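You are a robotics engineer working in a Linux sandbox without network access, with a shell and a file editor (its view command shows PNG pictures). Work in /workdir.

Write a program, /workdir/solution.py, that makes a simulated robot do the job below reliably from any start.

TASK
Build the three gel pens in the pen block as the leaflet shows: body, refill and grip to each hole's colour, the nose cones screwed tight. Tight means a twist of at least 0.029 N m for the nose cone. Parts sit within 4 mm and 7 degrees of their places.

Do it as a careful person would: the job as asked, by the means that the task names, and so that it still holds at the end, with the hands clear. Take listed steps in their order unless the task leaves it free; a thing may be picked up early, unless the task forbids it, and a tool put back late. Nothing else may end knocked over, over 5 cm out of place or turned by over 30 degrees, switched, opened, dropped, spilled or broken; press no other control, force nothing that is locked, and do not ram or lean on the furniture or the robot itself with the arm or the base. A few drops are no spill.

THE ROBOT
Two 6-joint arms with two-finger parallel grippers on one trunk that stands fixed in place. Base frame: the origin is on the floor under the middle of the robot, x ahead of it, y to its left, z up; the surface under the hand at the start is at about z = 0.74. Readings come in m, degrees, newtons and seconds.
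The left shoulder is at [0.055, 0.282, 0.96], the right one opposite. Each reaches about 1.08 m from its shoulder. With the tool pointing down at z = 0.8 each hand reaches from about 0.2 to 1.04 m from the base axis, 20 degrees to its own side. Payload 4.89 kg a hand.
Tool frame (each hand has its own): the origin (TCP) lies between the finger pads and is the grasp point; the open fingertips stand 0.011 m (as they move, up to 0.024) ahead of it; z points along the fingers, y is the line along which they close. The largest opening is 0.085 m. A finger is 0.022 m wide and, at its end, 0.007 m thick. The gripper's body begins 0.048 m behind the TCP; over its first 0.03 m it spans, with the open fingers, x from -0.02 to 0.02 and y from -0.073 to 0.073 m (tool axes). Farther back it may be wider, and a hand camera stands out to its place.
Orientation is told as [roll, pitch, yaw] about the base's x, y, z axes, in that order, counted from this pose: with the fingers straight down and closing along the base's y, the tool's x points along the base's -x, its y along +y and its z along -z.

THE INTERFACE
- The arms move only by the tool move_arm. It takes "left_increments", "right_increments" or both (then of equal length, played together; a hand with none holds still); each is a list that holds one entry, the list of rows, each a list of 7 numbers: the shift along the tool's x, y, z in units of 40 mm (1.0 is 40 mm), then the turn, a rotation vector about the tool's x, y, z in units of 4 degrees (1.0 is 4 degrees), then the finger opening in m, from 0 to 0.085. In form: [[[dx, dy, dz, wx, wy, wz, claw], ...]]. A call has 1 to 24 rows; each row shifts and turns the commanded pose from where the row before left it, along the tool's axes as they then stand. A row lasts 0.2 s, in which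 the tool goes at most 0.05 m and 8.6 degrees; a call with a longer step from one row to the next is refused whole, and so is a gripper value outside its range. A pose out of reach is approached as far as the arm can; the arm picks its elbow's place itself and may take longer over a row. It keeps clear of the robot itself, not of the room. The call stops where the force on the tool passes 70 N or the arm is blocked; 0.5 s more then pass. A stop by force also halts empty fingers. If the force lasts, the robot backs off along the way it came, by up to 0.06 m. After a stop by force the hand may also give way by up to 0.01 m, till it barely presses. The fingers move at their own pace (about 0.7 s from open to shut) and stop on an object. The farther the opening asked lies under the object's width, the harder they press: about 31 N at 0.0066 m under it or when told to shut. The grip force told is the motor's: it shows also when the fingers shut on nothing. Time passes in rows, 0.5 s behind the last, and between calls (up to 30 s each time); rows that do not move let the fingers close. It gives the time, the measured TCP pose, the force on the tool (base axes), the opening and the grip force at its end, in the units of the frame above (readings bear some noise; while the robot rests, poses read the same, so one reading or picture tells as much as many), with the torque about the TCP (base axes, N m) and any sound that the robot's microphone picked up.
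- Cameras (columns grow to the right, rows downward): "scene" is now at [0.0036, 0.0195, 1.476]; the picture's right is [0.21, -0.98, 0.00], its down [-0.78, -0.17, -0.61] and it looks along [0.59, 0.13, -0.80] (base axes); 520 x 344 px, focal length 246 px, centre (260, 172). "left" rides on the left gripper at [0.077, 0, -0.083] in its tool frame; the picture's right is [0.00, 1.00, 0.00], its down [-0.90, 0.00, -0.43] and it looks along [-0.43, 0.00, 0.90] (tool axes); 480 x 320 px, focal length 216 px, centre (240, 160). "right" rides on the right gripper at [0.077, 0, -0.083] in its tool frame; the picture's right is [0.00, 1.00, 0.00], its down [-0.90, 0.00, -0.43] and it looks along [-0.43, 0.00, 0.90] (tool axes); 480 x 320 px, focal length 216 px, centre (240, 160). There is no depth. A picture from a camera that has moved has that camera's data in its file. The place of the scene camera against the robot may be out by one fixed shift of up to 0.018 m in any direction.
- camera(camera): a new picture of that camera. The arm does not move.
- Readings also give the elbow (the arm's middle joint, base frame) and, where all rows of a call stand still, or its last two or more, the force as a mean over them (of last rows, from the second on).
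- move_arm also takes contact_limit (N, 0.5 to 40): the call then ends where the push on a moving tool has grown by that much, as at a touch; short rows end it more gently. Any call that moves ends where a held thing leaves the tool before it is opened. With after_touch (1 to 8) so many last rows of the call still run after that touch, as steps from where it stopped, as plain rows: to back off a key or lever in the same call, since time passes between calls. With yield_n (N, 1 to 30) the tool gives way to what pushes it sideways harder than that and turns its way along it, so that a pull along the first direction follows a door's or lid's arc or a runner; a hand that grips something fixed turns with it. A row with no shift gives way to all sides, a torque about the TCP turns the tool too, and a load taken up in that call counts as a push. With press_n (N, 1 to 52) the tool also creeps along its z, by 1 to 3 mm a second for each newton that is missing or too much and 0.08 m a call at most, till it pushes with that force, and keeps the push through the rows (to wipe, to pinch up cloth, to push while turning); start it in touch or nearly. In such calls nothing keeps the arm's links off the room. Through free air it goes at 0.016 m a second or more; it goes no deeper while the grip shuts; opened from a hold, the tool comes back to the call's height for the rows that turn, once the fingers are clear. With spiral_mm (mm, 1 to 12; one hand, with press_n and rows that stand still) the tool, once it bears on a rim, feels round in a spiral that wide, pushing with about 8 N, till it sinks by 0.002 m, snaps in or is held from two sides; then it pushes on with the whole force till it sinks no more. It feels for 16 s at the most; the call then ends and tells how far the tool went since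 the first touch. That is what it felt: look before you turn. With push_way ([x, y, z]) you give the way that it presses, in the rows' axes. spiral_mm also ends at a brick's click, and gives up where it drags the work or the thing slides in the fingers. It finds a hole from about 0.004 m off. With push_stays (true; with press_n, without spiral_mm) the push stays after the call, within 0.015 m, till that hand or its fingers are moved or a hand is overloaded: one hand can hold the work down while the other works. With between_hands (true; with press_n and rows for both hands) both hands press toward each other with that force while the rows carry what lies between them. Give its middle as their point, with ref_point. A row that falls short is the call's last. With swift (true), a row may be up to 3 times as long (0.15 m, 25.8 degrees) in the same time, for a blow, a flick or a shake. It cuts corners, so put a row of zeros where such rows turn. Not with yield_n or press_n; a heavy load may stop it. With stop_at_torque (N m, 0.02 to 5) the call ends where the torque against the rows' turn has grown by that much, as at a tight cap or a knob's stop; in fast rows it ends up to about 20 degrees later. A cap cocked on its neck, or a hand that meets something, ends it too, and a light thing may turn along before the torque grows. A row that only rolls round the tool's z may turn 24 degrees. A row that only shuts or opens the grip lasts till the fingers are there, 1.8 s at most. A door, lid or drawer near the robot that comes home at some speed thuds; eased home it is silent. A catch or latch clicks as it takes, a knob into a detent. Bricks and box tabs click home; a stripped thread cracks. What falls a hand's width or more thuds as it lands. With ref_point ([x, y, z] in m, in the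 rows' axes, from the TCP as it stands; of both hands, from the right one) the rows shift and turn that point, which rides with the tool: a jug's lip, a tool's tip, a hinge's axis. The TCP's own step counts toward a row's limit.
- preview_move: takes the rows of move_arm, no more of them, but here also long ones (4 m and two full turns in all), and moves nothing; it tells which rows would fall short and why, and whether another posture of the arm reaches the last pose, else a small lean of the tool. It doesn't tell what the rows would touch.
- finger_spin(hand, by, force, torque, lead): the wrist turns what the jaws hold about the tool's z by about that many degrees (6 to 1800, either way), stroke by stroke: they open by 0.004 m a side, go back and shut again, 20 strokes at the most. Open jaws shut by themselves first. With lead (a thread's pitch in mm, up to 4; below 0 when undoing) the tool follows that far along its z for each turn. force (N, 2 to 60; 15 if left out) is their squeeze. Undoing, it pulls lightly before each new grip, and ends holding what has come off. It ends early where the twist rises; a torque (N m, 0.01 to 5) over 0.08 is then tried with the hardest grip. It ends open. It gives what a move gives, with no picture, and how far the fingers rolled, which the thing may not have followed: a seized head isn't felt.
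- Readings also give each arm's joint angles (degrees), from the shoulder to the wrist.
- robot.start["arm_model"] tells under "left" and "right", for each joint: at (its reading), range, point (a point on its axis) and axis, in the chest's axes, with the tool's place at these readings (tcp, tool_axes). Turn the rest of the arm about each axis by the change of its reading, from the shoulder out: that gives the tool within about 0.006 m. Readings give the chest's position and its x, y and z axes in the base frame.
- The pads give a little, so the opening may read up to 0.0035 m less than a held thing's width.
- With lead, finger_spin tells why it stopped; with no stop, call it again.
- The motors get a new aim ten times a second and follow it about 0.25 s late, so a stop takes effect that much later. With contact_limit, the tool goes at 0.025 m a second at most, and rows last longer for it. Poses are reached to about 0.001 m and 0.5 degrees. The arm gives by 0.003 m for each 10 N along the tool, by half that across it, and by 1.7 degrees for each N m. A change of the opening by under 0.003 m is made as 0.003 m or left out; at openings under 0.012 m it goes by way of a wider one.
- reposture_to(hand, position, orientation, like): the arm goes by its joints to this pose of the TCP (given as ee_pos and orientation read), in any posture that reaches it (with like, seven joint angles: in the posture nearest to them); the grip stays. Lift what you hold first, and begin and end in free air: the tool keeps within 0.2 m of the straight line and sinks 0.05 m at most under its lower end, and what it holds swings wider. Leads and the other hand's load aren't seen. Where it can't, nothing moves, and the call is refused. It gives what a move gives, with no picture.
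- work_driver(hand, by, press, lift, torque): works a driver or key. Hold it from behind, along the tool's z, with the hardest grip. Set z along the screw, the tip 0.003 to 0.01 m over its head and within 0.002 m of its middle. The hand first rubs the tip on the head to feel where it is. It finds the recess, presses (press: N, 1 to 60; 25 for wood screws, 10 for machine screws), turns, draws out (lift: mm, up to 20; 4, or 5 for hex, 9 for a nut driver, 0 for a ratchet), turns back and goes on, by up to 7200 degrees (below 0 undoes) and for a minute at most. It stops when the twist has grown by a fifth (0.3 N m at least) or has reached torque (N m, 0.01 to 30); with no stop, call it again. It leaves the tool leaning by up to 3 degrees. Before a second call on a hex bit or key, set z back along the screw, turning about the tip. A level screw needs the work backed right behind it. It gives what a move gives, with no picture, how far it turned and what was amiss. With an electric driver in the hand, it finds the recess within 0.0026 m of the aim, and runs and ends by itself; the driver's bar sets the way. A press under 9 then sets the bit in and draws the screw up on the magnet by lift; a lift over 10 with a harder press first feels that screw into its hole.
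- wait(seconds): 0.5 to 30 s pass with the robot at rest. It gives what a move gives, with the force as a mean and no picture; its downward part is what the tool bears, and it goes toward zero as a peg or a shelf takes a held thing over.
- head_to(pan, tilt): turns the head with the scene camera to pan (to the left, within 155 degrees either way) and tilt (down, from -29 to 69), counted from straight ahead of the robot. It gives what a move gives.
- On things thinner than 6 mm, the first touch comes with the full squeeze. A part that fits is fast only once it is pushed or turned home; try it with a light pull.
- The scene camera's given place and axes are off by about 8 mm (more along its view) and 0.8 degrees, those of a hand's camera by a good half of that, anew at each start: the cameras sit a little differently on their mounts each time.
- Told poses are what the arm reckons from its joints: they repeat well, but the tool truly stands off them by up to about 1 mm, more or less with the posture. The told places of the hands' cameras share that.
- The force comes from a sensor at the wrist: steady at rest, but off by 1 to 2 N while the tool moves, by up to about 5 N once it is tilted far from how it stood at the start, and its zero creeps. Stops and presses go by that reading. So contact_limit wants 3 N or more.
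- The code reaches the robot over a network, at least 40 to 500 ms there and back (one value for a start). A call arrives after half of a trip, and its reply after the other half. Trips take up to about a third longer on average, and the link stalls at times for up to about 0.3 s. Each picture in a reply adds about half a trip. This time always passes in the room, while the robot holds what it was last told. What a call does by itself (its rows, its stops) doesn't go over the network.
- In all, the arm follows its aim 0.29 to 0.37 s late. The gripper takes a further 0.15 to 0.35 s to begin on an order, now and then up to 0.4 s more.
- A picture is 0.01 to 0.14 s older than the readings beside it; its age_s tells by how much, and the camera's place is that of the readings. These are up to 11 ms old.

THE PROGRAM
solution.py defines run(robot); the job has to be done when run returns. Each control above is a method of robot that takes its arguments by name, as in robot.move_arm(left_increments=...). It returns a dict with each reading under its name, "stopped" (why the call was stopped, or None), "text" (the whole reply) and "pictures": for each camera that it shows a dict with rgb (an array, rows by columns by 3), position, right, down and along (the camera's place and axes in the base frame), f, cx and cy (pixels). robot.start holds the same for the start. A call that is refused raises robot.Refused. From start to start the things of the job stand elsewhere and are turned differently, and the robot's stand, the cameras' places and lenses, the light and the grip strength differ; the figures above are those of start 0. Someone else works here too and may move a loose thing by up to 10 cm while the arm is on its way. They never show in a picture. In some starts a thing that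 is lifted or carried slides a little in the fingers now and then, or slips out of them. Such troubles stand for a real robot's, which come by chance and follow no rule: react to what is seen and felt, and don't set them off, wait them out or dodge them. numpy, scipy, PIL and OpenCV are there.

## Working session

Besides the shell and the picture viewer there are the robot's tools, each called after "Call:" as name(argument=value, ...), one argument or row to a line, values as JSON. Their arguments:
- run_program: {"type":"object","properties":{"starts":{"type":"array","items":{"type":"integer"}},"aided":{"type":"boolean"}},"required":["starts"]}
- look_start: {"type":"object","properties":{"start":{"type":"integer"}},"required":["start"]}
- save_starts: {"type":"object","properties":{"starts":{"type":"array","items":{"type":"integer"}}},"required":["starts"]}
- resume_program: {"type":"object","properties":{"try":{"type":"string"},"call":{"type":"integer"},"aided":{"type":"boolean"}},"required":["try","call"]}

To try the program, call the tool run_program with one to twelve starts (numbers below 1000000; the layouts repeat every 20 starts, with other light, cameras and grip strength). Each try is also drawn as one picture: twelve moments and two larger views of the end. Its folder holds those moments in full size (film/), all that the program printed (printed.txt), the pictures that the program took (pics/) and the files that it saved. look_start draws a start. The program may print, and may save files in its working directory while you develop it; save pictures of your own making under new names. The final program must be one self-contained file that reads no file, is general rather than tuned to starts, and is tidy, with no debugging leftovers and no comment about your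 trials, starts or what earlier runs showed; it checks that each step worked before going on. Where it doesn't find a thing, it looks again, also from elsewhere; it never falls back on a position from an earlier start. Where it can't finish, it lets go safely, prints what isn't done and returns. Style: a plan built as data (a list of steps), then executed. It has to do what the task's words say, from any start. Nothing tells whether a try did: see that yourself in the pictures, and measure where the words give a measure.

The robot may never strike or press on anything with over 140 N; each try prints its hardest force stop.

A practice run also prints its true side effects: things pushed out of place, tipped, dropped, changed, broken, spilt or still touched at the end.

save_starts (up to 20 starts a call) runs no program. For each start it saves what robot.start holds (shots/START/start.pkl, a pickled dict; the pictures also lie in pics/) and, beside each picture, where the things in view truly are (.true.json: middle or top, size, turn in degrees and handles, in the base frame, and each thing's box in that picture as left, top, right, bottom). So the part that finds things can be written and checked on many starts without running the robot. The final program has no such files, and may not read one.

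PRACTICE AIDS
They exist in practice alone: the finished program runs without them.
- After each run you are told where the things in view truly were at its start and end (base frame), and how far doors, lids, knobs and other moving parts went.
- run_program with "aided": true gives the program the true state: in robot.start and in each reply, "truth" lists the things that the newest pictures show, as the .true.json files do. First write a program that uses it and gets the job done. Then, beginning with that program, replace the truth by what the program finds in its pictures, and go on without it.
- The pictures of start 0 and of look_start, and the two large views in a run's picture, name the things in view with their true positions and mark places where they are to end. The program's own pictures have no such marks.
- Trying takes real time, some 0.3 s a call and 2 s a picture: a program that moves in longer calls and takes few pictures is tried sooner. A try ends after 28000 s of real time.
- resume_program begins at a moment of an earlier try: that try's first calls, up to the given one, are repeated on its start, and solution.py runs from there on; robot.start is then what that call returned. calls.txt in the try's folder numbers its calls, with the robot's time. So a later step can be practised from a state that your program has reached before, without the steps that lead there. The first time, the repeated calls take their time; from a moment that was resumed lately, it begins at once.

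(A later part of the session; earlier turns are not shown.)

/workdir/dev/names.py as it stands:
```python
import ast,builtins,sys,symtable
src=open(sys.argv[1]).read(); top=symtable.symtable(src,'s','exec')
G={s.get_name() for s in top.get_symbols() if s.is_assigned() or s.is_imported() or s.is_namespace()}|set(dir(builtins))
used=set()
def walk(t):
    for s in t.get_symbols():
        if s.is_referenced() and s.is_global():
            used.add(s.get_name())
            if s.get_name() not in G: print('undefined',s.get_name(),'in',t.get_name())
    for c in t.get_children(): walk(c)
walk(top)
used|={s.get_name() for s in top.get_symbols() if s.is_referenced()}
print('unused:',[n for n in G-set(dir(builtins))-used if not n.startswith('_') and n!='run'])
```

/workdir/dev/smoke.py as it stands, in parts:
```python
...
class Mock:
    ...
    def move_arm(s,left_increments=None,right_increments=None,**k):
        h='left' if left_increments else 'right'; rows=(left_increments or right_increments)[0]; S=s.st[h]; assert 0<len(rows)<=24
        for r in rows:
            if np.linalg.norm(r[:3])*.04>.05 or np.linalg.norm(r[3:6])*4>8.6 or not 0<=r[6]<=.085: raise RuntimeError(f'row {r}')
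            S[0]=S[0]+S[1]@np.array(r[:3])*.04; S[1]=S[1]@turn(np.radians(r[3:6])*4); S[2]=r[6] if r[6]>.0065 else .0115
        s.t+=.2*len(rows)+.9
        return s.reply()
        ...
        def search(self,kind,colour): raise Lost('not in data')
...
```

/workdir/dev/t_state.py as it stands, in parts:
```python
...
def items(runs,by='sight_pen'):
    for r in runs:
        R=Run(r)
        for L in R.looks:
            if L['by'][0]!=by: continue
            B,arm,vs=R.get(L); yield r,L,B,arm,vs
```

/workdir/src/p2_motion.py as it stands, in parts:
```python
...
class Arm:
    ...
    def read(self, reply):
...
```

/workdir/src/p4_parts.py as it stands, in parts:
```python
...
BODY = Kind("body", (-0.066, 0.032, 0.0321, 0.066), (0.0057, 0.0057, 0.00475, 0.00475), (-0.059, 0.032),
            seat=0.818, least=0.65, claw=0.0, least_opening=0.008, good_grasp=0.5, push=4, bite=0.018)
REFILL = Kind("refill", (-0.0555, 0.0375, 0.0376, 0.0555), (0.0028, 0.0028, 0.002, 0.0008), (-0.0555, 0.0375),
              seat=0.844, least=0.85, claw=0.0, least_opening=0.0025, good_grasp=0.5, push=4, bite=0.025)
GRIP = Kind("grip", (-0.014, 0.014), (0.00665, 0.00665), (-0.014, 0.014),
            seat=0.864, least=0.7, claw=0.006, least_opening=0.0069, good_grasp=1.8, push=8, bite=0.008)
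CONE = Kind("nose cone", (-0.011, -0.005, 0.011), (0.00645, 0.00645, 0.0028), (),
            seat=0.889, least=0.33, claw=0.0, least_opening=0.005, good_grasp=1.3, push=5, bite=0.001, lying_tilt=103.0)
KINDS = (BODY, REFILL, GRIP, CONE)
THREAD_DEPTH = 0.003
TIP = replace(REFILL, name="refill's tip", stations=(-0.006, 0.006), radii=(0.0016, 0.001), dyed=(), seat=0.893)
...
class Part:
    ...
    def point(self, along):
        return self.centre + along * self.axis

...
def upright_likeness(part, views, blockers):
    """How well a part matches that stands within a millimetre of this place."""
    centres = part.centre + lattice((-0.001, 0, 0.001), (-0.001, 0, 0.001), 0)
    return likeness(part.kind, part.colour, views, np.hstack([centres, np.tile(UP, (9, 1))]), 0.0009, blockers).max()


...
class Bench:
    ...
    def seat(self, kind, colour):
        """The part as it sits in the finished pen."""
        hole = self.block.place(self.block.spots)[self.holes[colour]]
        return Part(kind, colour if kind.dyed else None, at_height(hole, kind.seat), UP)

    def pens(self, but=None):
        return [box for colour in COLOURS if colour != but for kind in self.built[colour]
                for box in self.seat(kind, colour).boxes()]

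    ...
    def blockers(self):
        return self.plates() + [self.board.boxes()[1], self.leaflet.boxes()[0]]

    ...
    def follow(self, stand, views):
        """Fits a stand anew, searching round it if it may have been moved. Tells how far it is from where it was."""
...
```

```bash
cd /workdir; for s in 17 18; do echo "== $s"; grep -n -B6 -A7 '!!!' runs/026_start$s/log.txt | grep -v "^[0-9]*-put \|clear_hands" | cut -c1-230; done; tail -12 runs/026_start18/log.txt | cut -c1-200; cat dev/picks.py
```

```text
== 17
103-[397 p90 1082s]   inserted bottom [512.3 293.2 850.2] op 0.0123
104-[406 p92 1098s]   rings 0.88 n2 [513.4 291.7] bias [0. 0. 0.]
105-[406 p92 1098s]   shows grip n2 True [('body', 818, -1, -1, 0), ('refill', 843, -1, -1, 0), ('grip', 864, -1, -1, 0)] rise -1.0
106-[406 p92 1098s] == mount ['grip', 'purple'] cpu 85
107-[416 p95 1128s]  located purple grip [536.6 -93.  746.7] tilt 90 hd 91 sc 1.49 err [-0.4 -0.   0.7] truth tilt 90
108-[416 p95 1128s]  pick left at [536.7 -97.  767.1] merit 2.56 open 22 lean 90 down 0 roll -0 load [-4.   0.  20.5]
109:[425 p95 1157s] !!! mount grip purple: the fingers closed beside the grip
112-[427 p95 1164s] == mount ['grip', 'purple'] cpu 91
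113-[434 p98 1184s]  search grip purple
114-[446 p103 1217s]  survey [536.6 -93. ]: n 0.69, n 0.63, pug 1.74, n 0.66
115-[452 p106 1234s]  located purple grip [448.9 -83.8 746.7] tilt 90 hd -169 sc 1.55 err [-0.1 -0.8  0.7] truth tilt 90
116-[452 p106 1234s]  pick left at [445.  -84.5 767.1] merit 2.56 open 22 lean 90 down 0 roll -0 load [-4.   0.  20.5]
== 18
123-[480 p103 1194s]   rings 0.74 n2 [560.3 224.9] bias [0.  0.  0.4]
124-[480 p103 1194s]   shows grip n2 True [('body', 818, 0, 0, 0), ('refill', 843, 0, -1, 0), ('grip', 864, 0, 0, 0)] rise 0.5
125-[480 p103 1194s] == mount ['nose cone', 'pink'] cpu 104
126-[495 p109 1232s]  located  nose cone [521.1  42.1 745.2] tilt 103 hd 86 sc 0.59 err [0.1 0.1 0.2] truth tilt 103
127-[495 p109 1232s]   team None
128-[495 p109 1232s]  pick right at [517.1  42.2 767.4] merit 2.49 open 33 lean -180 down 0 roll 0 load [ 4.  -0.1 22.2]
129:[502 p109 1250s] !!! mount nose cone pink: the fingers closed beside the nose cone
132-[504 p109 1258s] == mount ['nose cone', 'pink'] cpu 111
133-[521 p115 1303s]  located  nose cone [683.3   9.6 745.2] tilt 103 hd 101 sc 0.41 err [5.3 1.6 0.2] truth tilt 103
134-[521 p115 1303s]   team None
135-[521 p115 1303s]  pick right at [691.2  11.1 767.4] merit 2.29 open 33 lean -180 down 0 roll 0 load [ 8.   0.1 22.2]
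136-[528 p115 1325s]    move_arm right [690.8  10.8 767.4] op=0.0 F=[-0.3, 0.6, -0.7] Mz=0.0 stop=stopped in row 1 (right hand): the held thing left the tool; the comma []
137:[530 p115 1328s] !!! mount nose cone pink: the fingers closed beside the nose cone
140-[533 p115 1336s] == mount ['nose cone', 'pink'] cpu 119
141-[554 p121 1381s]   parts board moved 12
142-[565 p126 1405s]  survey [591.6  20.8]: n 0.70, n 0.63, n 0.48
143-[578 p132 1438s]  located  nose cone [496.3  97.9 745.2] tilt 103 hd 87 sc 0.60 err [ 0.3 -0.1  0.2] truth tilt 103
144-[578 p132 1438s]   team ('left', 1.05)
[871 p181 2354s]   rings 0.96 n2 [560.4 225. ] bias [-0.4 -0.3  0. ]
[871 p181 2354s]   shows nose cone n2 True [('body', 818, 0, 1, 0), ('grip', 864, 1, 1, 0), ('cone', 892, 0, 1, 0)]
[871 p181 2354s] == screw ['purple'] cpu 188
[877 p183 2367s]   rings 0.94 n2 [560.7 225.2] bias [-0.4 -0.3  0. ]
[882 p183 2378s]   hold right of 5 best 1.70 toward 50 pitch 58 op 0.0112 F [0.1 3.1 0.1]
[885 p183 2382s]   closed left at [519.3 260.6 903.8] op 0.0127
[886 p183 2412s]    finger_spin left [518.7 260.2 903.4] op=0.0208 F=[-2.4, 1.4, 1.2] Mz=0.01 stop=None ['fingers rolled: 400.0']
[888 p183 2442s]    finger_spin left [518.6 260.3 904. ] op=0.0208 F=[-1.5, 1.4, 1.1] Mz=0.03 stop=None ['fingers rolled: 400.0']
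[890 p183 2479s]    finger_spin left [519.6 260.2 904.1] op=0.02 F=[-1.6, 1.4, 1.1] Mz=0.03 stop=the twist at the wrist rose to the torque asked for ['fingers rolled: 298.0', 'stopped: the twist at th
[895 p183 2499s]    finger_spin left [519.8 260.1 905.1] op=0.0208 F=[-1.7, 0.9, 1.4] Mz=0.01 stop=the twist at the wrist rose to the torque asked for ['fingers rolled: 20.0', 'stopped: the twist at t
[900 p183 2506s] == clear_hands [] cpu 191
All three pens are built.
import re,sys,glob
for d in sorted(glob.glob(f'/workdir/runs/{sys.argv[1]}_*')):
    L=open(d+'/log.txt').read().split('\n'); kind=''
    for i,l in enumerate(L):
        m=re.search(r'located +(\w* ?\w+) \[.*tilt (\d+).*sc (\S+)( L)? err (\[.*\])',l)
        if m: kind,loc=m[1],m
        m=re.search(r'pick (\w)\w+ at \[.* (\S+) *\] merit (\S+) open (\d+) lean (\S+) down (\S+) roll (\S+) load (.*)',l)
        if m and any(k in kind for k in sys.argv[2:]):
            ev=[]
            for x in L[i+1:]:
                if 'located' in x or '== ' in x: break
                k=re.search(r'picked op (\S+)',x)
                if k: ev.append(k[1][3:])
                if 'put aside' in x: ev.append('aside')
                if 'held moved' in x: ev.append('tt'+''.join(re.findall(r'truth tilt (\d+)',x)[:1])+'/'+re.search(r'turned (\d+)',x)[1])
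                k=re.search(r'first touch: \[([-.e\d]+), ([-.e\d]+), ([-.e\d]+)\]',x)
                if k: ev.append('(%.1f,%.1f,%.1f)'%tuple(float(v)*1000 for v in k.groups()))
                if 'inserted' in x: ev.append('OK')
                if '!!!' in x or 'Trying' in x: ev.append('!'+x.split(': ')[-1][-22:])
            print(d[-2:].strip('t'),kind[-4:],'t'+loc[2]+(loc[4] or ''),m[1],'z'+m[2][1:],'m'+m[3],'o'+m[4],'l'+m[5],'d'+m[6],re.sub(r' +',' ',m[8]),' '.join(ev))
```

```bash
cd /workdir; export OMP_NUM_THREADS=1; python dev/picks.py 026 cone | cut -c1-150; grep -h "slipped" runs/02[2-6]*/log.txt | grep '!!!' | sed 's/.*!!! //' | sort | uniq -c
```

```text
10 cone t103 r z68.6 m2.98 o22 l103 d0 [ 3.9 -0. 23.4] 127 aside
10 cone t103 r z65.6 m1.73 o22 l-45 d58 [-14. 0. 16.2] 127 (-1.8,1.7,-0.5) OK
10 cone t103 r z75.4 m1.96 o33 l-180 d0 [ 8. -0.1 20.2] 237 aside
10 cone t103 r z65.6 m1.73 o22 l-45 d58 [-14. 0. 16.2] 127 (-1.2,1.0,-0.3) OK
10 cone t103 l z75.6 m1.49 o22 l-45 d58 [-14. 0. 16.2] 127 (-0.7,-1.2,-3.7) OK
11 cone t103 r z67.4 m2.69 o33 l-180 d0 [ 0. -0.1 22.2] ! out of the right hand
11 cone t103 r z78.3 m1.90 o27 l103 d0 [-5.2 0.8 23.1] 127 aside
11 cone t103 r z65.6 m1.73 o22 l-45 d58 [-14. 0. 16.2] 127 (0.3,-2.0,-3.7) OK
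11 cone t103 r z77.4 m2.19 o33 l-180 d0 [ 8. -0.1 22.2] 228 aside ! out of the right hand
11 cone t0 r z65.8 m2.26 o22 l0 d0 [-0. 0. 14.8] 127 (-2.8,1.4,0.1) OK
11 cone t0 r z65.8 m2.26 o22 l0 d0 [-0. 0. 14.8] 12 (-0.5,3.4,-3.5) OK
12 cone t103 r z68.6 m2.98 o22 l-103 d0 [-3.9 0. 23.4] 128 aside
12 cone t103 r z65.6 m1.73 o22 l-45 d58 [-14. 0. 16.2] 128 (-1.5,-0.3,-4.0) OK
12 cone t103 r z67.4 m2.33 o33 l180 d0 [-4. -0.1 22.2] 232 aside
12 cone t103 r z65.6 m1.73 o22 l-45 d58 [-14. 0. 16.2] 128 (-2.6,3.0,-4.0) OK
12 cone t57 L r z69.1 m2.88 o22 l-57 d0 [-11.4 0. 18.3] 128 aside
12 cone t103 r z65.6 m1.73 o22 l-45 d58 [-14. 0. 16.2] 128 (1.4,1.7,0.1) OK
13 cone t103 r z77.4 m2.69 o33 l180 d0 [ 0. -0.1 22.2] 231 aside
13 cone t103 r z65.6 m1.73 o22 l-45 d58 [-14. 0. 16.2] 129 (-1.3,3.5,-5.2) OK
13 cone t103 r z68.6 m2.20 o22 l-103 d0 [ 4.1 -0. 23.4] 129 aside
13 cone t103 r z65.6 m1.73 o22 l-45 d58 [-14. 0. 16.2] 129 (-0.4,8.6,-4.6) OK
13 cone t103 r z67.4 m2.69 o33 l180 d0 [ 0. -0.1 22.2] 231 aside
13 cone t103 r z65.6 m1.73 o22 l-45 d58 [-14. 0. 16.2] 129 (-1.9,2.3,-3.9) OK
14 cone t103 r z67.4 m2.66 o33 l180 d0 [ 0. 0.1 22.2] 229 aside
14 cone t103 r z65.6 m1.73 o22 l-45 d58 [-14. 0. 16.2] 128 (-0.2,-2.9,-0.8) OK
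14 cone t103 r z78.6 m2.98 o22 l-103 d0 [-3.9 0. 23.4] 123 aside
14 cone t103 r z65.6 m1.73 o22 l-45 d58 [-14. 0. 16.2] 128 (4.6,1.5,-4.7) OK
14 cone t103 l z75.6 m1.55 o22 l-45 d58 [-14. 0. 16.2] 128 (2.5,2.9,-2.3) OK
15 cone t103 r z68.6 m2.98 o22 l103 d0 [ 3.9 0. 23.4] 127 aside
15 cone t103 r z65.6 m1.73 o22 l-45 d58 [-14. 0. 16.2] 127 (1.4,-0.9,-2.1) OK
15 cone t103 r z75.6 m1.51 o22 l-45 d58 [-14. 0. 16.2] 127 (1.3,-0.7,-0.9) OK
15 cone t103 r z73.2 m1.35 o22 l-45 d58 [-11.2 0. 16.2] 127 (-7.0,1.6,-4.9) OK
16 cone t103 r z68.3 m2.30 o27 l103 d0 [ 2.8 0.8 23.1] 129 aside
16 cone t103 r z65.6 m1.73 o22 l-45 d58 [-14. 0. 16.2] 129 (-2.6,-0.4,-3.5) OK
16 cone t103 r z78.6 m2.58 o22 l-103 d0 [-11.9 0. 23.4] 129 aside
16 cone t103 r z65.6 m1.73 o22 l-45 d58 [-14. 0. 16.2] 129 (-0.6,1.6,-0.3) OK
16 cone t103 r z78.5 m1.47 o22 l-60 d43 [-14.2 0. 18.6] 125 (-0.2,0.6,-0.6) OK
17 cone t103 r z68.6 m2.98 o22 l-103 d0 [-3.9 0. 23.4] 128 aside
17 cone t103 r z65.6 m1.73 o22 l-45 d58 [-14. 0. 16.2] 128 (-2.8,-2.5,-4.1) OK
17 cone t103 r z67.4 m2.26 o33 l180 d0 [ 4. -0.1 22.2] 231 aside
17 cone t103 r z65.6 m1.73 o22 l-45 d58 [-14. 0. 16.2] 128 (-1.9,0.0,-4.0) OK
17 cone t103 r z67.4 m2.29 o33 l-180 d0 [ 8. 0.1 22.2] 224 aside
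17 cone t103 r z65.6 m1.73 o22 l-45 d58 [-14. 0. 16.2] 128 (-0.1,3.1,-4.1) OK
18 cone t103 r z67.4 m2.49 o33 l-180 d0 [ 4. -0.1 22.2] !d beside the nose cone
18 cone t103 r z67.4 m2.29 o33 l-180 d0 [ 8. 0.1 22.2] !d beside the nose cone
18 cone t103 r z68.6 m2.98 o22 l-103 d0 [-3.9 0. 23.4] 127 aside
18 cone t103 r z65.6 m1.73 o22 l-45 d58 [-14. 0. 16.2] 127 (0.3,3.9,-5.0) OK
18 cone t103 r z67.9 m1.39 o31 l105 d0 [ 9.7 1. 22.7] 123 aside
18 cone t103 r z65.6 m1.73 o22 l-45 d58 [-14. 0. 16.2] 127 (1.6,0.4,-2.0) OK
18 cone t103 r z67.6 m1.37 o34 l-108 d0 [ 3.1 -0.9 22.4] 123 aside
18 cone t103 l z65.6 m1.73 o22 l-45 d58 [-14. 0. 16.2] 127 (1.9,-0.8,-2.4) OK
19 cone t103 r z67.4 m2.56 o33 l180 d0 [ 0. -0.1 22.2] 231 aside
19 cone t103 r z65.6 m1.73 o22 l-45 d58 [-14. 0. 16.2] 128 (0.7,-3.5,-3.9) OK
19 cone t51 L r z69.8 m2.88 o22 l-51 d0 [-11.1 -0. 18. ] 128 aside
19 cone t103 r z65.6 m1.73 o22 l-45 d58 [-14. 0. 16.2] ! out of the right hand
19 cone t103 r z78.5 m1.39 o22 l-60 d43 [-14.2 0. 18.6] 128 (3.2,-3.8,-1.5) OK
19 cone t103 r z65.6 m1.73 o22 l-45 d58 [-14. 0. 16.2] 128 (0.1,1.2,-4.1) OK
8 cone t103 r z68.6 m2.52 o22 l-103 d0 [ 4.1 0. 23.4] 128 aside ! out of the right hand
8 cone t103 r z67.4 m2.69 o33 l-180 d0 [ 0. -0.1 22.2] 229 aside
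8 cone t103 r z65.6 m1.73 o22 l-45 d58 [-14. 0. 16.2] 128 (-0.2,1.9,-0.1) OK
8 cone t103 r z67.3 m1.70 o34 l-132 d0 [ 7.9 0.2 22.1] 236 aside
8 cone t103 r z65.6 m1.73 o22 l-45 d58 [-14. 0. 16.2] 128 ! out of the right hand
8 cone t103 r z65.6 m1.73 o22 l-45 d58 [-14. 0. 16.2] 128 (-1.2,2.8,-0.3) OK
8 cone t103 r z67.4 m2.49 o33 l180 d0 [-4. 0.1 22.2] 229 aside
8 cone t103 r z65.6 m1.73 o22 l-45 d58 [-14. 0. 16.2] 128 (3.3,-0.2,0.2) OK
9 cone t103 r z68.5 m1.47 o22 l-60 d43 [-14.2 0. 18.6] 13 (-5.7,0.6,-5.4) OK
9 cone t103 r z77.3 m2.69 o33 l180 d0 [ 0. -0.1 22.2] 227 aside
9 cone t103 r z65.6 m1.73 o22 l-45 d58 [-14. 0. 16.2] 13 (0.2,-2.2,-2.6) OK
9 cone t103 r z67.4 m2.49 o33 l180 d0 [-4. 0.1 22.2] 23 aside
9 cone t103 r z65.6 m1.73 o22 l-45 d58 [-14. 0. 16.2] 13 ! out of the right hand
9 cone t103 r z67.4 m2.69 o33 l-180 d0 [ 0. -0.1 22.2] 23 aside
9 cone t103 r z65.6 m1.73 o22 l-45 d58 [-14. 0. 16.2] 13 (-2.3,-1.0,-1.0) OK
      3 mount nose cone pink: the nose cone slipped out of the right hand
      1 mount nose cone purple: the nose cone slipped out of the left hand
      1 mount nose cone purple: the nose cone slipped out of the right hand
      3 mount nose cone teal: the nose cone slipped out of the left hand
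      3 mount nose cone teal: the nose cone slipped out of the right hand
```

```bash
cd /workdir; for s in 8 9 10 11 12 13 14 15 16 17 18 19; do echo -n "$s: "; python - <<EOF
import re
kind=''
out=[]
for l in open('/workdir/runs/026_start$s/log.txt'):
    m=re.search(r"== mount \['(\w)",l)
    if m: kind=m[1]
    m=re.search(r"held moved \[(.*?)\] turned (\S+) .*truth tilt (\d+) \| assumed err \[(.*?)\]",l)
    if m:
        e=[float(x) for x in m[4].split()]
        out.append(f"{kind}{max(abs(x) for x in e):.0f}/{m[3]}")
print(' '.join(out))
EOF
done; grep -h "sq " runs/026_start*/log.txt | head -0; for s in 8 9 10 11 12 13 14 15 16 17 18 19; do echo -n "$s:"; grep -m1 -o "sq [0-9.]*" runs/026_start$s/log.txt | tr '\n' ' '; done
```

```text
8: b1/0 b1/0 b1/0 r1/0 r1/0 r2/1 g1/0 g2/0 g1/0
9: b1/1 b1/0 b2/0 r1/0 r1/0 r1/0 g3/1 g1/0 g1/0 g1/19 g2/5 g1/7
10: b1/0 b2/0 b2/0 r1/0 r2/1 r1/0 g1/0 g1/0 g1/0
11: b1/0 b1/0 b1/0 r2/0 r1/0 r1/0 g1/1 g1/1 g1/180
12: b0/0 b1/0 b1/0 r1/0 r1/1 r0/1 g2/0 g1/0 g2/1
13: b1/0 b2/0 b1/0 r1/1 r1/1 r1/0 g1/180 g0/0 g2/0
14: b2/1 b1/0 b1/1 r0/0 r1/0 r1/0 g0/1 g1/179 g1/1
15: b0/0 b1/0 b2/1 r1/1 r1/0 r1/0 g1/180 g1/1 g1/0 g3/1
16: b0/0 b3/0 b1/1 r1/0 r12/0 r4/0 r0/1 g1/0 g1/0 g0/0
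17: b1/0 b1/1 b1/1 r1/1 r2/1 r1/0 g0/0 g2/0 g0/1 g2/1
18: b1/1 b0/0 b1/0 r1/0 r1/0 r1/0 g2/0 g1/0 g4/2 g1/0
19: b1/0 b1/0 b1/0 r1/1 r1/1 r1/0 g1/0 g1/0 g2/1 g0/0
8:sq 32.7 9:sq 20.2 10:sq 30.9 11:sq 43.9 12:sq 41.3 13:sq 25.2 14:sq 20.8 15:sq 23.0 16:sq 43.0 17:sq 26.0 18:sq 23.9 19:sq 22.4 
```

```bash
cd /workdir; sed -n '489,498p' runs/026_start11/calls.txt | cut -c1-260; echo; sed -n '627,635p' runs/026_start19/calls.txt | cut -c1-260; echo;  sed -n '495,504p' runs/026_start18/calls.txt | cut -c1-260; cat dev/build.sh; ls dev
```

```text
489 1320.8 s move_arm
490 1320.9 s camera
491 1327.5 s move_arm
492 1331.4 s move_arm
493 1333.8 s move_arm
494 1336.2 s move_arm
495 1337.6 s move_arm
496 1340.2 s move_arm
497 1344.8 s move_arm
498 1346.8 s move_arm

627 1776.7 s camera
628 1780.8 s move_arm
629 1785.5 s move_arm
630 1788.0 s move_arm
631 1790.6 s move_arm
632 1792.0 s move_arm
633 1794.4 s move_arm
634 1799.0 s move_arm
635 1801.1 s move_arm

495 1232.3 s camera
496 1238.8 s move_arm
497 1241.3 s move_arm
498 1243.6 s move_arm
499 1245.9 s move_arm
500 1247.2 s move_arm
501 1248.6 s move_arm
502 1250.5 s move_arm
503 1256.0 s move_arm
504 1257.5 s move_arm
#!/bin/bash
cd /workdir; cat src/p[1-6]_*.py "$@" > solution.py; python -m py_compile solution.py && wc -l solution.py
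python dev/names.py solution.py
base.py
build.sh
collect.py
debug.py
e1.py
e10.py
e11.py
e12.py
e13.py
e14.py
e15.py
e16.py
e2.py
e3.py
e4.py
e5.py
e6.py
e7.py
e8.py
e9.py
ed.py
last.sh
lib.py
mont.py
names.py
picks.py
replay.py
smoke.py
smokeall.sh
t_cal.py
t_chain.py
t_cone.py
t_cone2.py
t_cone3.py
t_cone4.py
t_false.py
t_hold.py
t_hold2.py
t_parts.py
t_plan.py
t_scan.py
t_self.py
t_self2.py
t_stand.py
t_state.py
t_team.py
v1.py
v2.py
v3.py
v4.py
v5.py
v6.py
```

```bash
cd /workdir; cat > dev/x_slip.py <<'EOF'
import numpy as np
from scipy.spatial.transform import Rotation
CLAW=__CLAW__; DOWN=__DOWN__; H='right'
FLIP=np.diag([-1.,1,-1])
def run(robot):
    st=[robot.start]
    def ax(): return Rotation.from_euler('xyz',st[0][H+'_orientation'],degrees=True).as_matrix()@FLIP
    def mv(d,c,n=1):
        s=ax().T@np.array(d,float)/n/0.04
        r=robot.move_arm(**{H+'_increments':[[[*map(float,s),0,0,0,c]]*n]}); st[0]=r
        print(round(r['t'],1),np.round(np.array(r[H+'_ee_pos'])*1000,1),r[H+'_opening'],r[H+'_grasp_force'],(r['stopped'] or '')[:60]); return r
    def see():
        r=robot.camera(camera=H)
        print('   ',[(np.round(np.array(t['centre'])*1000,1).tolist(),t['tilt']) for t in r['truth'] if t['name']=='nose cone'])
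    see()
    if DOWN: mv((0,0,-DOWN),st[0][H+'_opening'],2)
    mv((0,0,0),CLAW); see()
    mv((0,0,0),CLAW,15); see()
    for i in range(7):
        if mv((0,0,0.01),CLAW,2)['stopped']: break
    see()
    for d in ((0.1,0,0),(-0.1,0,0),(0,0.1,0.05),(0,-0.1,0)): mv(d,CLAW,4)
    mv((0,0,0),CLAW,24)
    see()
EOF
sed 's/__CLAW__/0.0/; s/__DOWN__/0/' dev/x_slip.py > solution.py
```

```text
(no output)
```

Call:
resume_program(
  try="026_start11",
  call=494,
  aided=true,
)

```text
start 11: the program ran to its end; ended at 1360 s after 16 calls; force stops 0; side effects: none; picture: runs/027_start11/film.png
truly, at the start (base frame, m): pen block middle [0.589, 0.068, 0.761], turned -170.0 degrees; gel pen body middle [0.567, 0.295, 0.766], turned 141.0 degrees; gel refill middle [0.64, -0.26, 0.808], turned 82.0 degrees; pen grip middle [0.613, -0.305, 0.746], turned 173.0 degrees; gel pen body middle [0.602, 0.267, 0.766], turned 141.0 degrees; gel refill middle [0.653, -0.171, 0.808], turned 82.0 degrees; pen grip middle [0.572, -0.275, 0.764], turned 178.0 degrees; gel pen body middle [0.532, 0.323, 0.766], turned 141.0 degrees; gel refill middle [0.647, -0.216, 0.808], turned 82.0 degrees; pen grip middle [0.576, -0.188, 0.756], turned 117.0 degrees; nose cone middle [0.58, -0.232, 0.755], turned 148.0 degrees; nose cone middle [0.537, -0.113, 0.745], turned -54.0 degrees; nose cone middle [0.613, -0.157, 0.755], turned -146.0 degrees; gel pen leaflet middle [0.851, -0.065, 0.873], turned -94.0 degrees; pen rest middle [0.567, 0.296, 0.752], turned -129.0 degrees; pen parts board middle [0.597, -0.208, 0.76], turned -98.0 degrees
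truly, at the end (base frame, m): pen block middle [0.587, 0.067, 0.761], turned -170.0 degrees; gel pen body middle [0.642, 0.076, 0.818], turned -28.0 degrees; gel refill middle [0.642, 0.077, 0.843], turned 73.0 degrees; pen grip middle [0.642, 0.077, 0.864], turned -69.0 degrees; gel pen body middle [0.587, 0.066, 0.818], turned 4.0 degrees; gel refill middle [0.587, 0.066, 0.843], turned 81.0 degrees; pen grip middle [0.587, 0.066, 0.864], turned 175.0 degrees; gel pen body middle [0.533, 0.057, 0.818], turned -16.0 degrees; gel refill middle [0.532, 0.057, 0.843], turned 77.0 degrees; pen grip middle [0.533, 0.057, 0.864], turned -90.0 degrees; nose cone middle [0.579, -0.232, 0.755], turned 148.0 degrees; nose cone middle [0.549, -0.106, 0.745], turned -64.0 degrees; nose cone middle [0.613, -0.157, 0.755], turned -146.0 degrees; pen parts board middle [0.597, -0.208, 0.76], turned -98.0 degrees; gel pen leaflet middle [0.851, -0.065, 0.873], turned -94.0 degrees; pen rest middle [0.568, 0.295, 0.752], turned -129.0 degrees
    [([579.0, -232.0, 755.0], 103), ([537.0, -113.0, 745.0], 103), ([613.0, -157.0, 755.0], 103)]
1337.9 [ 536.3 -112.2  766.8] 0.0232 43.8 
    [([579.0, -232.0, 755.0], 103), ([537.0, -113.0, 746.0], 99), ([613.0, -157.0, 755.0], 103)]
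1341.9 [ 536.3 -112.2  766.8] 0.0232 44.0 
    [([579.0, -232.0, 755.0], 103), ([537.0, -113.0, 746.0], 99), ([613.0, -157.0, 755.0], 103)]
1343.3 [ 536.1 -112.   776.5] 0.0232 43.8 
1344.5 [ 536.4 -112.1  786.7] 0.0232 43.5 
1345.7 [ 536.4 -112.2  796.5] 0.0232 44.2 
1347.2 [ 536.4 -112.5  806.9] 0.0 34.5 stopped in row 2 (right hand): the held thing left the tool;
    [([579.0, -232.0, 755.0], 103), ([549.0, -106.0, 745.0], 103), ([613.0, -157.0, 755.0], 103)]
1349.0 [ 636.4 -112.1  806.6] 0.0 33.6 
1350.6 [ 536.  -112.4  806.9] 0.0 34.5 
1352.3 [535.9 -11.8 856.4] 0.0 34.3 
1353.9 [ 536.3 -112.1  856.2] 0.0 34.2 
1359.5 [ 536.4 -112.   856.3] 0.0 34.4 
    [([579.0, -232.0, 755.0], 103), ([549.0, -106.0, 745.0], 103), ([613.0, -157.0, 755.0], 103)]
```

```bash
cd /workdir; dev/build.sh dev/debug.py; for d in runs/024_start* runs/026_start*; do echo -n "$d: "; awk '/== mount/{g=($0~/grip/)} g&&/picked op/{printf "%s/%s ", $6,$8} g&&/closed beside/&&/!!!/{printf "BESIDE "}' $d/log.txt; echo; done; sed -n '93,104p' runs/026_start11/log.txt | cut -c1-200; sed -n '375,386p' runs/026_start11/calls.txt
```

```text
2061 solution.py
unused: []
runs/024_start0: 
runs/024_start1: 0.0081/12.0 0.0081/12.6 0.0088/9.0 
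runs/024_start2: 0.0081/14.3 0.0081/11.6 0.0077/14.5 
runs/024_start3: 0.0088/9.6 0.008/13.4 0.008/11.7 
runs/024_start4: 0.0085/8.4 0.007/18.9 0.0085/9.0 
runs/024_start5: 0.0084/10.8 0.0084/9.7 0.0077/19.0 0.0073/19.0 
runs/024_start6: 0.0084/9.9 0.0084/8.9 0.0087/8.4 0.0087/7.9 
runs/024_start7: 0.0075/18.3 0.0087/8.7 0.0087/9.3 0.0087/9.2 
runs/026_start10: 0.0081/13.8 0.0075/17.6 0.0081/14.7 
runs/026_start11: 0.0076/14.5 BESIDE 0.0072/23.6 0.008/16.0 
runs/026_start12: 0.0084/10.0 0.0072/21.9 0.0076/20.9 
runs/026_start13: 0.0084/9.2 0.0088/8.5 0.0112/0.9 
runs/026_start14: 0.0092/6.3 0.0092/6.9 0.0092/6.1 
runs/026_start15: 0.0083/8.7 0.0088/8.4 0.0075/9.7 0.0083/9.6 0.0081/12.6 
runs/026_start16: 0.0086/11.8 0.007/21.7 0.0082/11.6 
runs/026_start17: 0.0088/7.7 0.0088/8.0 BESIDE 0.0079/13.4 
runs/026_start18: 0.0088/7.1 0.0088/7.3 0.0092/8.1 
runs/026_start19: 0.0092/6.6 0.008/12.4 0.0092/6.4 
runs/026_start8: 0.0088/9.5 0.0088/7.7 0.0085/9.9 
runs/026_start9: 0.0094/6.5 0.0094/6.6 0.0094/6.2 
[375 p87 995s]  located teal grip [ 571.  -275.2  764. ] tilt 0 hd 0 sc 1.48 err [-1.  -1.2  0. ] truth tilt 0
[375 p87 995s]  pick right at [ 571.  -275.2  781.5] merit 3.18 open 22 lean 0 down 0 roll 0 load [-0.   0.  17.5]
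[383 p87 1017s] !!! mount grip teal: the fingers closed beside the grip
put on the teal grip: the fingers closed beside the grip
[383 p87 1017s] == clear_hands [] cpu 81
[384 p87 1021s] == mount ['grip', 'teal'] cpu 81
[393 p90 1040s]  located teal grip [ 571.  -275.5  764. ] tilt 0 hd 0 sc 1.46 err [-1.  -0.5 -0. ] truth tilt 0
[393 p90 1040s]  pick right at [ 571.  -275.5  781.5] merit 3.18 open 22 lean 0 down 0 roll 0 load [-0.   0.  17.5]
[400 p90 1061s]   picked op 0.0072 sq 23.6
[408 p93 1079s]   rings 0.82 n3 [587.2  65.1] bias [ 0.   0.  -0.7]
[408 p93 1079s]   held moved [-0.  -0.   1.8] turned 0.6 sc 0.34 err [-0.  -1.3 -1.8] truth tilt 1 | assumed err [-0.  -1.3  0. ] t
[414 p93 1096s]   hold left of 7 best 0.93 toward -60 pitch 66 op 0.0116 F [-5.1  3.1  2.9]
375 994.9 s camera
376 999.6 s move_arm
377 1005.0 s move_arm
378 1006.9 s move_arm
379 1009.3 s move_arm
380 1011.7 s move_arm
381 1013.3 s move_arm
382 1014.7 s move_arm
383 1016.8 s move_arm
384 1020.6 s move_arm
385 1022.5 s move_arm
386 1027.2 s move_arm
```

```bash
cd /workdir; grep -h "shows" runs/026_start*/log.txt | awk '{k=$5; if(k=="nose")k="cone"; r=($0~/True/)?"T":"F"; n=($0~/ n5 /)?5:2; c[k" n"n" "r]++} END{for(x in c)print x,c[x]}' | sort; grep -h "shows.*False" runs/026_start*/log.txt | cut -c1-200; grep -n -B3 -A6 "0.0112 sq" runs/026_start13/log.txt | cut -c1-200
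cat > solution.py <<'EOF'
def run(robot):
    out=[]
    for c in (0.022,0.006,0.006,0.022,0.007,0.022,0.0,0.022,0.006):
        r=robot.move_arm(right_increments=[[[0,0,0,0,0,0,c]]]); out.append((c,r['right_opening'],r['right_grasp_force']))
    r=robot.move_arm(right_increments=[[[0,0,-0.2,0,0,0,0.006]]*5]); out.append((r['right_opening'],r['right_grasp_force']))
    print(out)
EOF
```

```text
body n2 T 36
cone n2 T 36
grip n2 T 36
refill n2 T 36
13-[72 p28 192s] == mount ['body', 'pink'] cpu 27
14-[78 p31 206s]  located pink body [573.9 300.1 765.8] tilt 90 hd -120 sc 0.97 err [ 0.9  0.1 -0.2] truth tilt 90
15-[78 p31 206s]  pick left at [577.1 305.7 781. ] merit 2.90 open 20 lean -60 down 30 roll 0 load [-13.2   0.    9.9]
16:[85 p31 228s]   picked op 0.0112 sq 25.2
17-[94 p34 250s]   rings 0.95 n3 [616.3 128.1] bias [-0.1 -1.1 -0.6]
18-[94 p34 250s]   held moved [ 0.1  0.  -0.1] turned 0.6 sc 0.93 err [ 0.4  0.4 -1.1] truth tilt 0 | assumed err [ 0.5  0.4 -1.1] t
19-[95 p34 251s]   insert left at [545.5 124.3 861. ] seat [561.4 124.5 752. ] deepest 752.0
20-[99 p34 258s]   inserted bottom [561.1 123.9 754.2] op 0.0112
21-[105 p36 269s]   rings 0.98 n2 [616.5 128.2] bias [-0.1 -1.1 -0.6]
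22-[105 p36 269s]   shows body n2 True [('body', 818, 0, 1, 0)]
23-[105 p36 269s] == mount ['body', 'teal'] cpu 31
24-[116 p39 299s]  located teal body [613.2 278.7 765.8] tilt 90 hd -120 sc 1.09 err [ 1.2  1.7 -0.2] truth tilt 90
25-[116 p39 299s]  pick left at [616.5 284.3 781.1] merit 2.90 open 20 lean -60 down 30 roll -0 load [-13.2   0.    9.9]
26:[123 p39 319s]   picked op 0.0112 sq 26.2
27-[134 p42 343s]   rings 0.89 n3 [616.6 128.2] bias [-0.1 -1.1 -0.6]
28-[134 p42 343s]   held moved [ 0.7  0.  -0.3] turned 0.5 sc 0.92 err [-0.3  0.2 -2.5] truth tilt 0 | assumed err [-0.6 -0.3 -2.1] t
29-[135 p42 344s]   insert left at [624.3 141.1 861.5] seat [616.6 128.2 752. ] deepest 752.0
30-[139 p42 352s]   inserted bottom [616.4 127.1 753.5] op 0.0112
31-[145 p44 363s]   rings 0.98 n2 [616.3 128. ] bias [-0.1 -1.1 -0.6]
32-[145 p44 363s]   shows body n2 True [('body', 818, 0, 1, 0)]
--
34-[156 p47 394s]   pen rest moved 3
35-[156 p47 394s]  located purple body [534.9 323.2 765.9] tilt 90 hd -120 sc 0.92 err [-0.1  0.2 -0.1] truth tilt 90
36-[156 p47 394s]  pick left at [538.2 328.8 781.2] merit 2.90 open 20 lean -60 down 30 roll -0 load [-13.2   0.    9.9]
37:[162 p47 408s]   picked op 0.0112 sq 25.9
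38-[171 p50 427s]   rings 0.97 n3 [616.4 128. ] bias [-0.1 -1.1 -0.6]
39-[171 p50 427s]   held moved [1.1 0.1 0.5] turned 0.6 sc 0.98 err [ 0.4  0.3 -2.1] truth tilt 0 | assumed err [ 0.4  0.2 -0.9] t
40-[172 p50 429s]   insert left at [675.5 146.8 862.6] seat [671.3 131.6 752. ] deepest 752.0
41-[176 p50 436s]   inserted bottom [671.8 131.7 754.8] op 0.0112
42-[182 p52 447s]   rings 0.96 n2 [616.6 128. ] bias [-0.1 -1.1 -0.6]
43-[182 p52 447s]   shows body n2 True [('body', 818, 0, 1, 0)]
--
103-[406 p92 1036s] == mount ['grip', 'purple'] cpu 85
104-[417 p95 1061s]  located purple grip [ 568.1 -106.2  764. ] tilt 0 hd 0 sc 1.32 err [ 0.1 -0.2 -0. ] truth tilt 0
105-[417 p95 1061s]  pick right at [ 568.1 -106.2  781.5] merit 3.18 open 22 lean 0 down 0 roll 0 load [-0.   0.  17.5]
106:[424 p95 1082s]   picked op 0.0112 sq 0.9
107-[434 p98 1108s]   rings 0.84 n3 [616.7 127.8] bias [ 0.  0. -0.]
108-[434 p98 1108s]   held moved [ 0.4 -0.8  1.1] turned 2.4 sc 0.38 err [ 0.   0.7 -0.7] truth tilt 0 | assumed err [0.4 1.5 0.4] trut
109-[439 p98 1119s]   hold left of 6 best 0.97 toward -110 pitch 58 op 0.0112 F [ 0.4 -0.2 -0.9]
110-[439 p98 1119s]   insert right at [673.  132.5 945.5] seat [671.6 131.2 850. ] deepest 850.0
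111-[441 p98 1124s]    move_arm right [672.8 131.3 914.5] op=0.0129 F=[0.1, 0.3, 1.7] Mz=-0.02 stop=touch []
112-[442 p98 1144s]    move_arm right [669.8 128.7 880.6] op=0.0129 F=[7.8, 2.5, 8.4] Mz=-0.07 stop=None ['the right tool went since the first touch: [-0.0029, -0.0029, -0.0002]']
```

Call:
run_program(
  starts=[11],
  aided=true,
)

```text
start 11: the program ran to its end; ended at 15 s after 10 calls; force stops 0; side effects: none; picture: runs/028_start11/film.png
truly, at the start (base frame, m): pen block middle [0.589, 0.068, 0.761], turned -170.0 degrees; gel pen body middle [0.567, 0.295, 0.766], turned 141.0 degrees; gel refill middle [0.64, -0.26, 0.808], turned 82.0 degrees; pen grip middle [0.613, -0.305, 0.746], turned 173.0 degrees; gel pen body middle [0.602, 0.267, 0.766], turned 141.0 degrees; gel refill middle [0.653, -0.171, 0.808], turned 82.0 degrees; pen grip middle [0.572, -0.275, 0.764], turned 178.0 degrees; gel pen body middle [0.532, 0.323, 0.766], turned 141.0 degrees; gel refill middle [0.647, -0.216, 0.808], turned 82.0 degrees; pen grip middle [0.576, -0.188, 0.756], turned 117.0 degrees; nose cone middle [0.58, -0.232, 0.755], turned 148.0 degrees; nose cone middle [0.537, -0.113, 0.745], turned -54.0 degrees; nose cone middle [0.613, -0.157, 0.755], turned -146.0 degrees; gel pen leaflet middle [0.851, -0.065, 0.873], turned -94.0 degrees; pen rest middle [0.567, 0.296, 0.752], turned -129.0 degrees; pen parts board middle [0.597, -0.208, 0.76], turned -98.0 degrees
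truly, at the end (base frame, m): pen block middle [0.589, 0.068, 0.761], turned -170.0 degrees; gel pen body middle [0.567, 0.295, 0.766], turned 141.0 degrees; gel refill middle [0.64, -0.26, 0.808], turned 82.0 degrees; pen grip middle [0.613, -0.305, 0.746], turned 173.0 degrees; gel pen body middle [0.602, 0.267, 0.766], turned 141.0 degrees; gel refill middle [0.653, -0.171, 0.808], turned 82.0 degrees; pen grip middle [0.572, -0.275, 0.764], turned 178.0 degrees; gel pen body middle [0.532, 0.323, 0.766], turned 141.0 degrees; gel refill middle [0.647, -0.216, 0.808], turned 82.0 degrees; pen grip middle [0.576, -0.188, 0.756], turned 117.0 degrees; nose cone middle [0.58, -0.232, 0.755], turned 148.0 degrees; nose cone middle [0.537, -0.113, 0.745], turned -54.0 degrees; nose cone middle [0.613, -0.157, 0.755], turned -146.0 degrees; gel pen leaflet middle [0.851, -0.065, 0.873], turned -94.0 degrees; pen rest middle [0.567, 0.296, 0.752], turned -129.0 degrees; pen parts board middle [0.597, -0.208, 0.76], turned -98.0 degrees
[(0.022, 0.0217, 0.0), (0.006, 0.0051, 0.1), (0.006, 0.0051, 0.1), (0.022, 0.0224, 0.0), (0.007, 0.0068, 0.1), (0.022, 0.0217, 0.1), (0.0, 0.0, 34.9), (0.022, 0.022, 0.0), (0.006, 0.0061, 0.1), (0.0061, 0.0)]
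```

```bash
cd /workdir; dev/build.sh dev/debug.py; cat dev/t_state.py; cat dev/replay.py; cat dev/ed.py
```

```text
2061 solution.py
unused: []
exec(open('/workdir/dev/replay.py').read())
def state(vs,B,c):
    s=B.bench.seat(BODY,c).centre; o={}
    for k in KINDS:
        for t in truths(vs,NAME[k.name]):
            if flat_dist(t['centre'],s)<.004 and abs(t['centre'][2]-k.seat)<.012: o[k.name]=round((t['centre'][2]-k.seat)*1000)
    return o
def items(runs,by='sight_pen'):
    for r in runs:
        R=Run(r)
        for L in R.looks:
            if L['by'][0]!=by: continue
            B,arm,vs=R.get(L); yield r,L,B,arm,vs
import sys; sys.path.insert(0,'/workdir/dev'); from lib import *
import json,os,types
from PIL import Image
G=src(1,2,3,4,5,6); globals().update({k:v for k,v in G.items() if not k.startswith('__')})
np.set_printoptions(precision=1,suppress=True,linewidth=200)
NAME={'body':'gel pen body','refill':'gel refill','grip':'pen grip','nose cone':'nose cone'}
def de(o):
    if isinstance(o,dict):
        if '__k' in o: return KINDS[o['__k']]
        if '__c' in o:
            x=G[o['__c']].__new__(G[o['__c']]); x.__dict__.update({k:de(v) for k,v in o.items() if k!='__c'}); return x
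        return {k:de(v) for k,v in o.items()}
    if isinstance(o,(list,tuple)): return type(o)(de(x) for x in o)
    return o
class Run:
    def __init__(s,name):
        s.name=name; s.dir=f'/workdir/runs/{name}'; s.looks=pickle.load(open(s.dir+'/looks.pkl','rb'))
        s.files=sorted(glob.glob(s.dir+'/pics/*.png'),key=lambda f:int(os.path.basename(f).split('_')[0]))
    def pic(s,n):
        f=s.files[n+2]; d=json.load(open(f[:-4]+'.json')); d['rgb']=np.array(Image.open(f).convert('RGB')); return d
    def get(s,L):
        B=Builder.__new__(Builder); B.bench=de(L['bench']); B.left,B.right=de(L['arms']); arm=getattr(B,L['arm']); eye=de(L['eye']); eye.arm=arm; B.eyes={arm:eye}; vs=[]
        for n,p,a,o,t in L['views']:
            arm.position,arm.axes,arm.opening=p,a,o; pic=s.pic(n); v=B.view(arm,pic); v.rgb=pic['rgb']; v.truth=t; vs.append(v)
        return B,arm,vs
def truths(vs,name):
    o={}
    for v in vs:
        for t in v.truth:
            if t['name']==name: o[tuple(t['centre'])]=t
    return list(o.values())
Stand.seen_close=True
P1,P2,P3,P4,P5,P6=[f'/workdir/src/{n}.py' for n in ('p1_geometry','p2_motion','p3_view','p4_parts','p5_choices','p6_builder')]
def sub(path, old, new, count=1):
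    s=open(path).read(); assert old in s, (path, old[:70]); open(path,'w').write(s.replace(old,new,count))
def between(path, a, b, new):
    s=open(path).read(); i=s.index(a); j=len(s) if b is None else s.index(b,i+1); open(path,'w').write(s[:i]+new+s[j:])
```

```bash
cd /workdir; export OMP_NUM_THREADS=1 OPENBLAS_NUM_THREADS=1; cat > dev/t_margin.py <<'EOF'
exec(open('/workdir/dev/t_state.py').read())
import sys
for r in sys.argv[1:]:
    out={}
    for r,L,B,arm,vs in items([r]):
        if L['by'][1] not in('mount',): continue
        w=L['step'].split(); c=w[-1]; k=[k for k in KINDS if k.name==' '.join(w[1:-1])]
        if not k: continue
        k=k[0]; b=B.bench; b.follow(b.block,vs); bl=B.blockers(arm)+b.pens(but=c)
        tip=upright_likeness(b.seat(TIP,c),vs,bl); s=b.seat(CONE,c); cone=upright_likeness(replace(s,centre=s.point(THREAD_DEPTH/2)),vs,bl)
        if k is BODY: out.setdefault('body',[]).append(upright_likeness(b.seat(BODY,c),vs,bl)); out.setdefault('notip',[]).append(tip)
        if k is REFILL: out.setdefault('tip',[]).append(tip)
        if k is GRIP: out.setdefault('nocone',[]).append(cone-tip)
        if k is CONE: out.setdefault('cone',[]).append(cone-tip)
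    print(r[-2:],' | '.join(k+' '+' '.join(f'{x:.2f}' for x in v) for k,v in out.items()),flush=True)
EOF
(python dev/t_margin.py 026_start{8,9,10,11,12,13} > /tmp/m1 2>&1 & python dev/t_margin.py 026_start{14,15,16,17,18,19} > /tmp/m2 2>&1; wait); cat /tmp/m1 /tmp/m2
```

```text
t8 body 0.61 0.37 0.51 | notip 0.07 0.06 0.07 | tip 0.31 0.33 0.24 | nocone -0.17 -0.19 -0.30 | cone 0.05 -0.01 0.17
t9 body 0.68 0.34 0.58 | notip 0.04 0.12 0.11 | tip 0.36 0.48 0.38 | nocone -0.37 -0.16 -0.16 | cone 0.14 0.08 0.17
10 body 0.64 0.44 0.53 | notip 0.15 0.03 0.17 | tip 0.44 0.45 0.40 | nocone -0.27 -0.20 -0.25 | cone 0.16 0.25 0.09
11 body 0.65 0.41 0.55 | notip 0.15 0.16 0.03 | tip 0.34 0.32 0.38 | nocone -0.18 -0.25 -0.20 | cone 0.13 0.20 0.19
12 body 0.55 0.38 0.34 | notip 0.13 0.08 0.15 | tip 0.31 0.33 0.45 | nocone -0.35 -0.30 -0.31 | cone 0.05 0.12 0.23
13 body 0.64 0.40 0.53 | notip 0.13 0.19 0.10 | tip 0.33 0.30 0.32 | nocone -0.22 -0.24 -0.27 | cone 0.15 0.06 0.07
14 body 0.50 0.35 0.53 | notip 0.11 -0.01 0.09 | tip 0.43 0.35 0.41 | nocone -0.27 -0.17 -0.24 | cone 0.13 0.06 0.14
15 body 0.61 0.44 0.62 | notip 0.05 0.08 0.23 | tip 0.44 0.34 0.28 | nocone -0.20 -0.28 -0.22 | cone 0.16 0.05 0.17
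16 body 0.67 0.55 0.63 | notip 0.13 0.18 0.07 | tip 0.41 0.41 0.31 | nocone -0.27 -0.40 -0.36 | cone 0.15 0.14 0.15
17 body 0.59 0.39 0.44 | notip 0.11 0.06 0.19 | tip 0.24 0.40 0.30 | nocone -0.29 -0.27 -0.20 | cone 0.08 0.08 0.16
18 body 0.62 0.46 0.46 | notip 0.20 0.07 0.06 | tip 0.39 0.48 0.39 | nocone -0.26 -0.27 -0.26 | cone 0.15 0.06 0.14
19 body 0.61 0.52 0.61 | notip 0.09 0.02 0.14 | tip 0.47 0.28 0.30 | nocone -0.15 -0.29 -0.17 | cone 0.09 0.10 0.12
```

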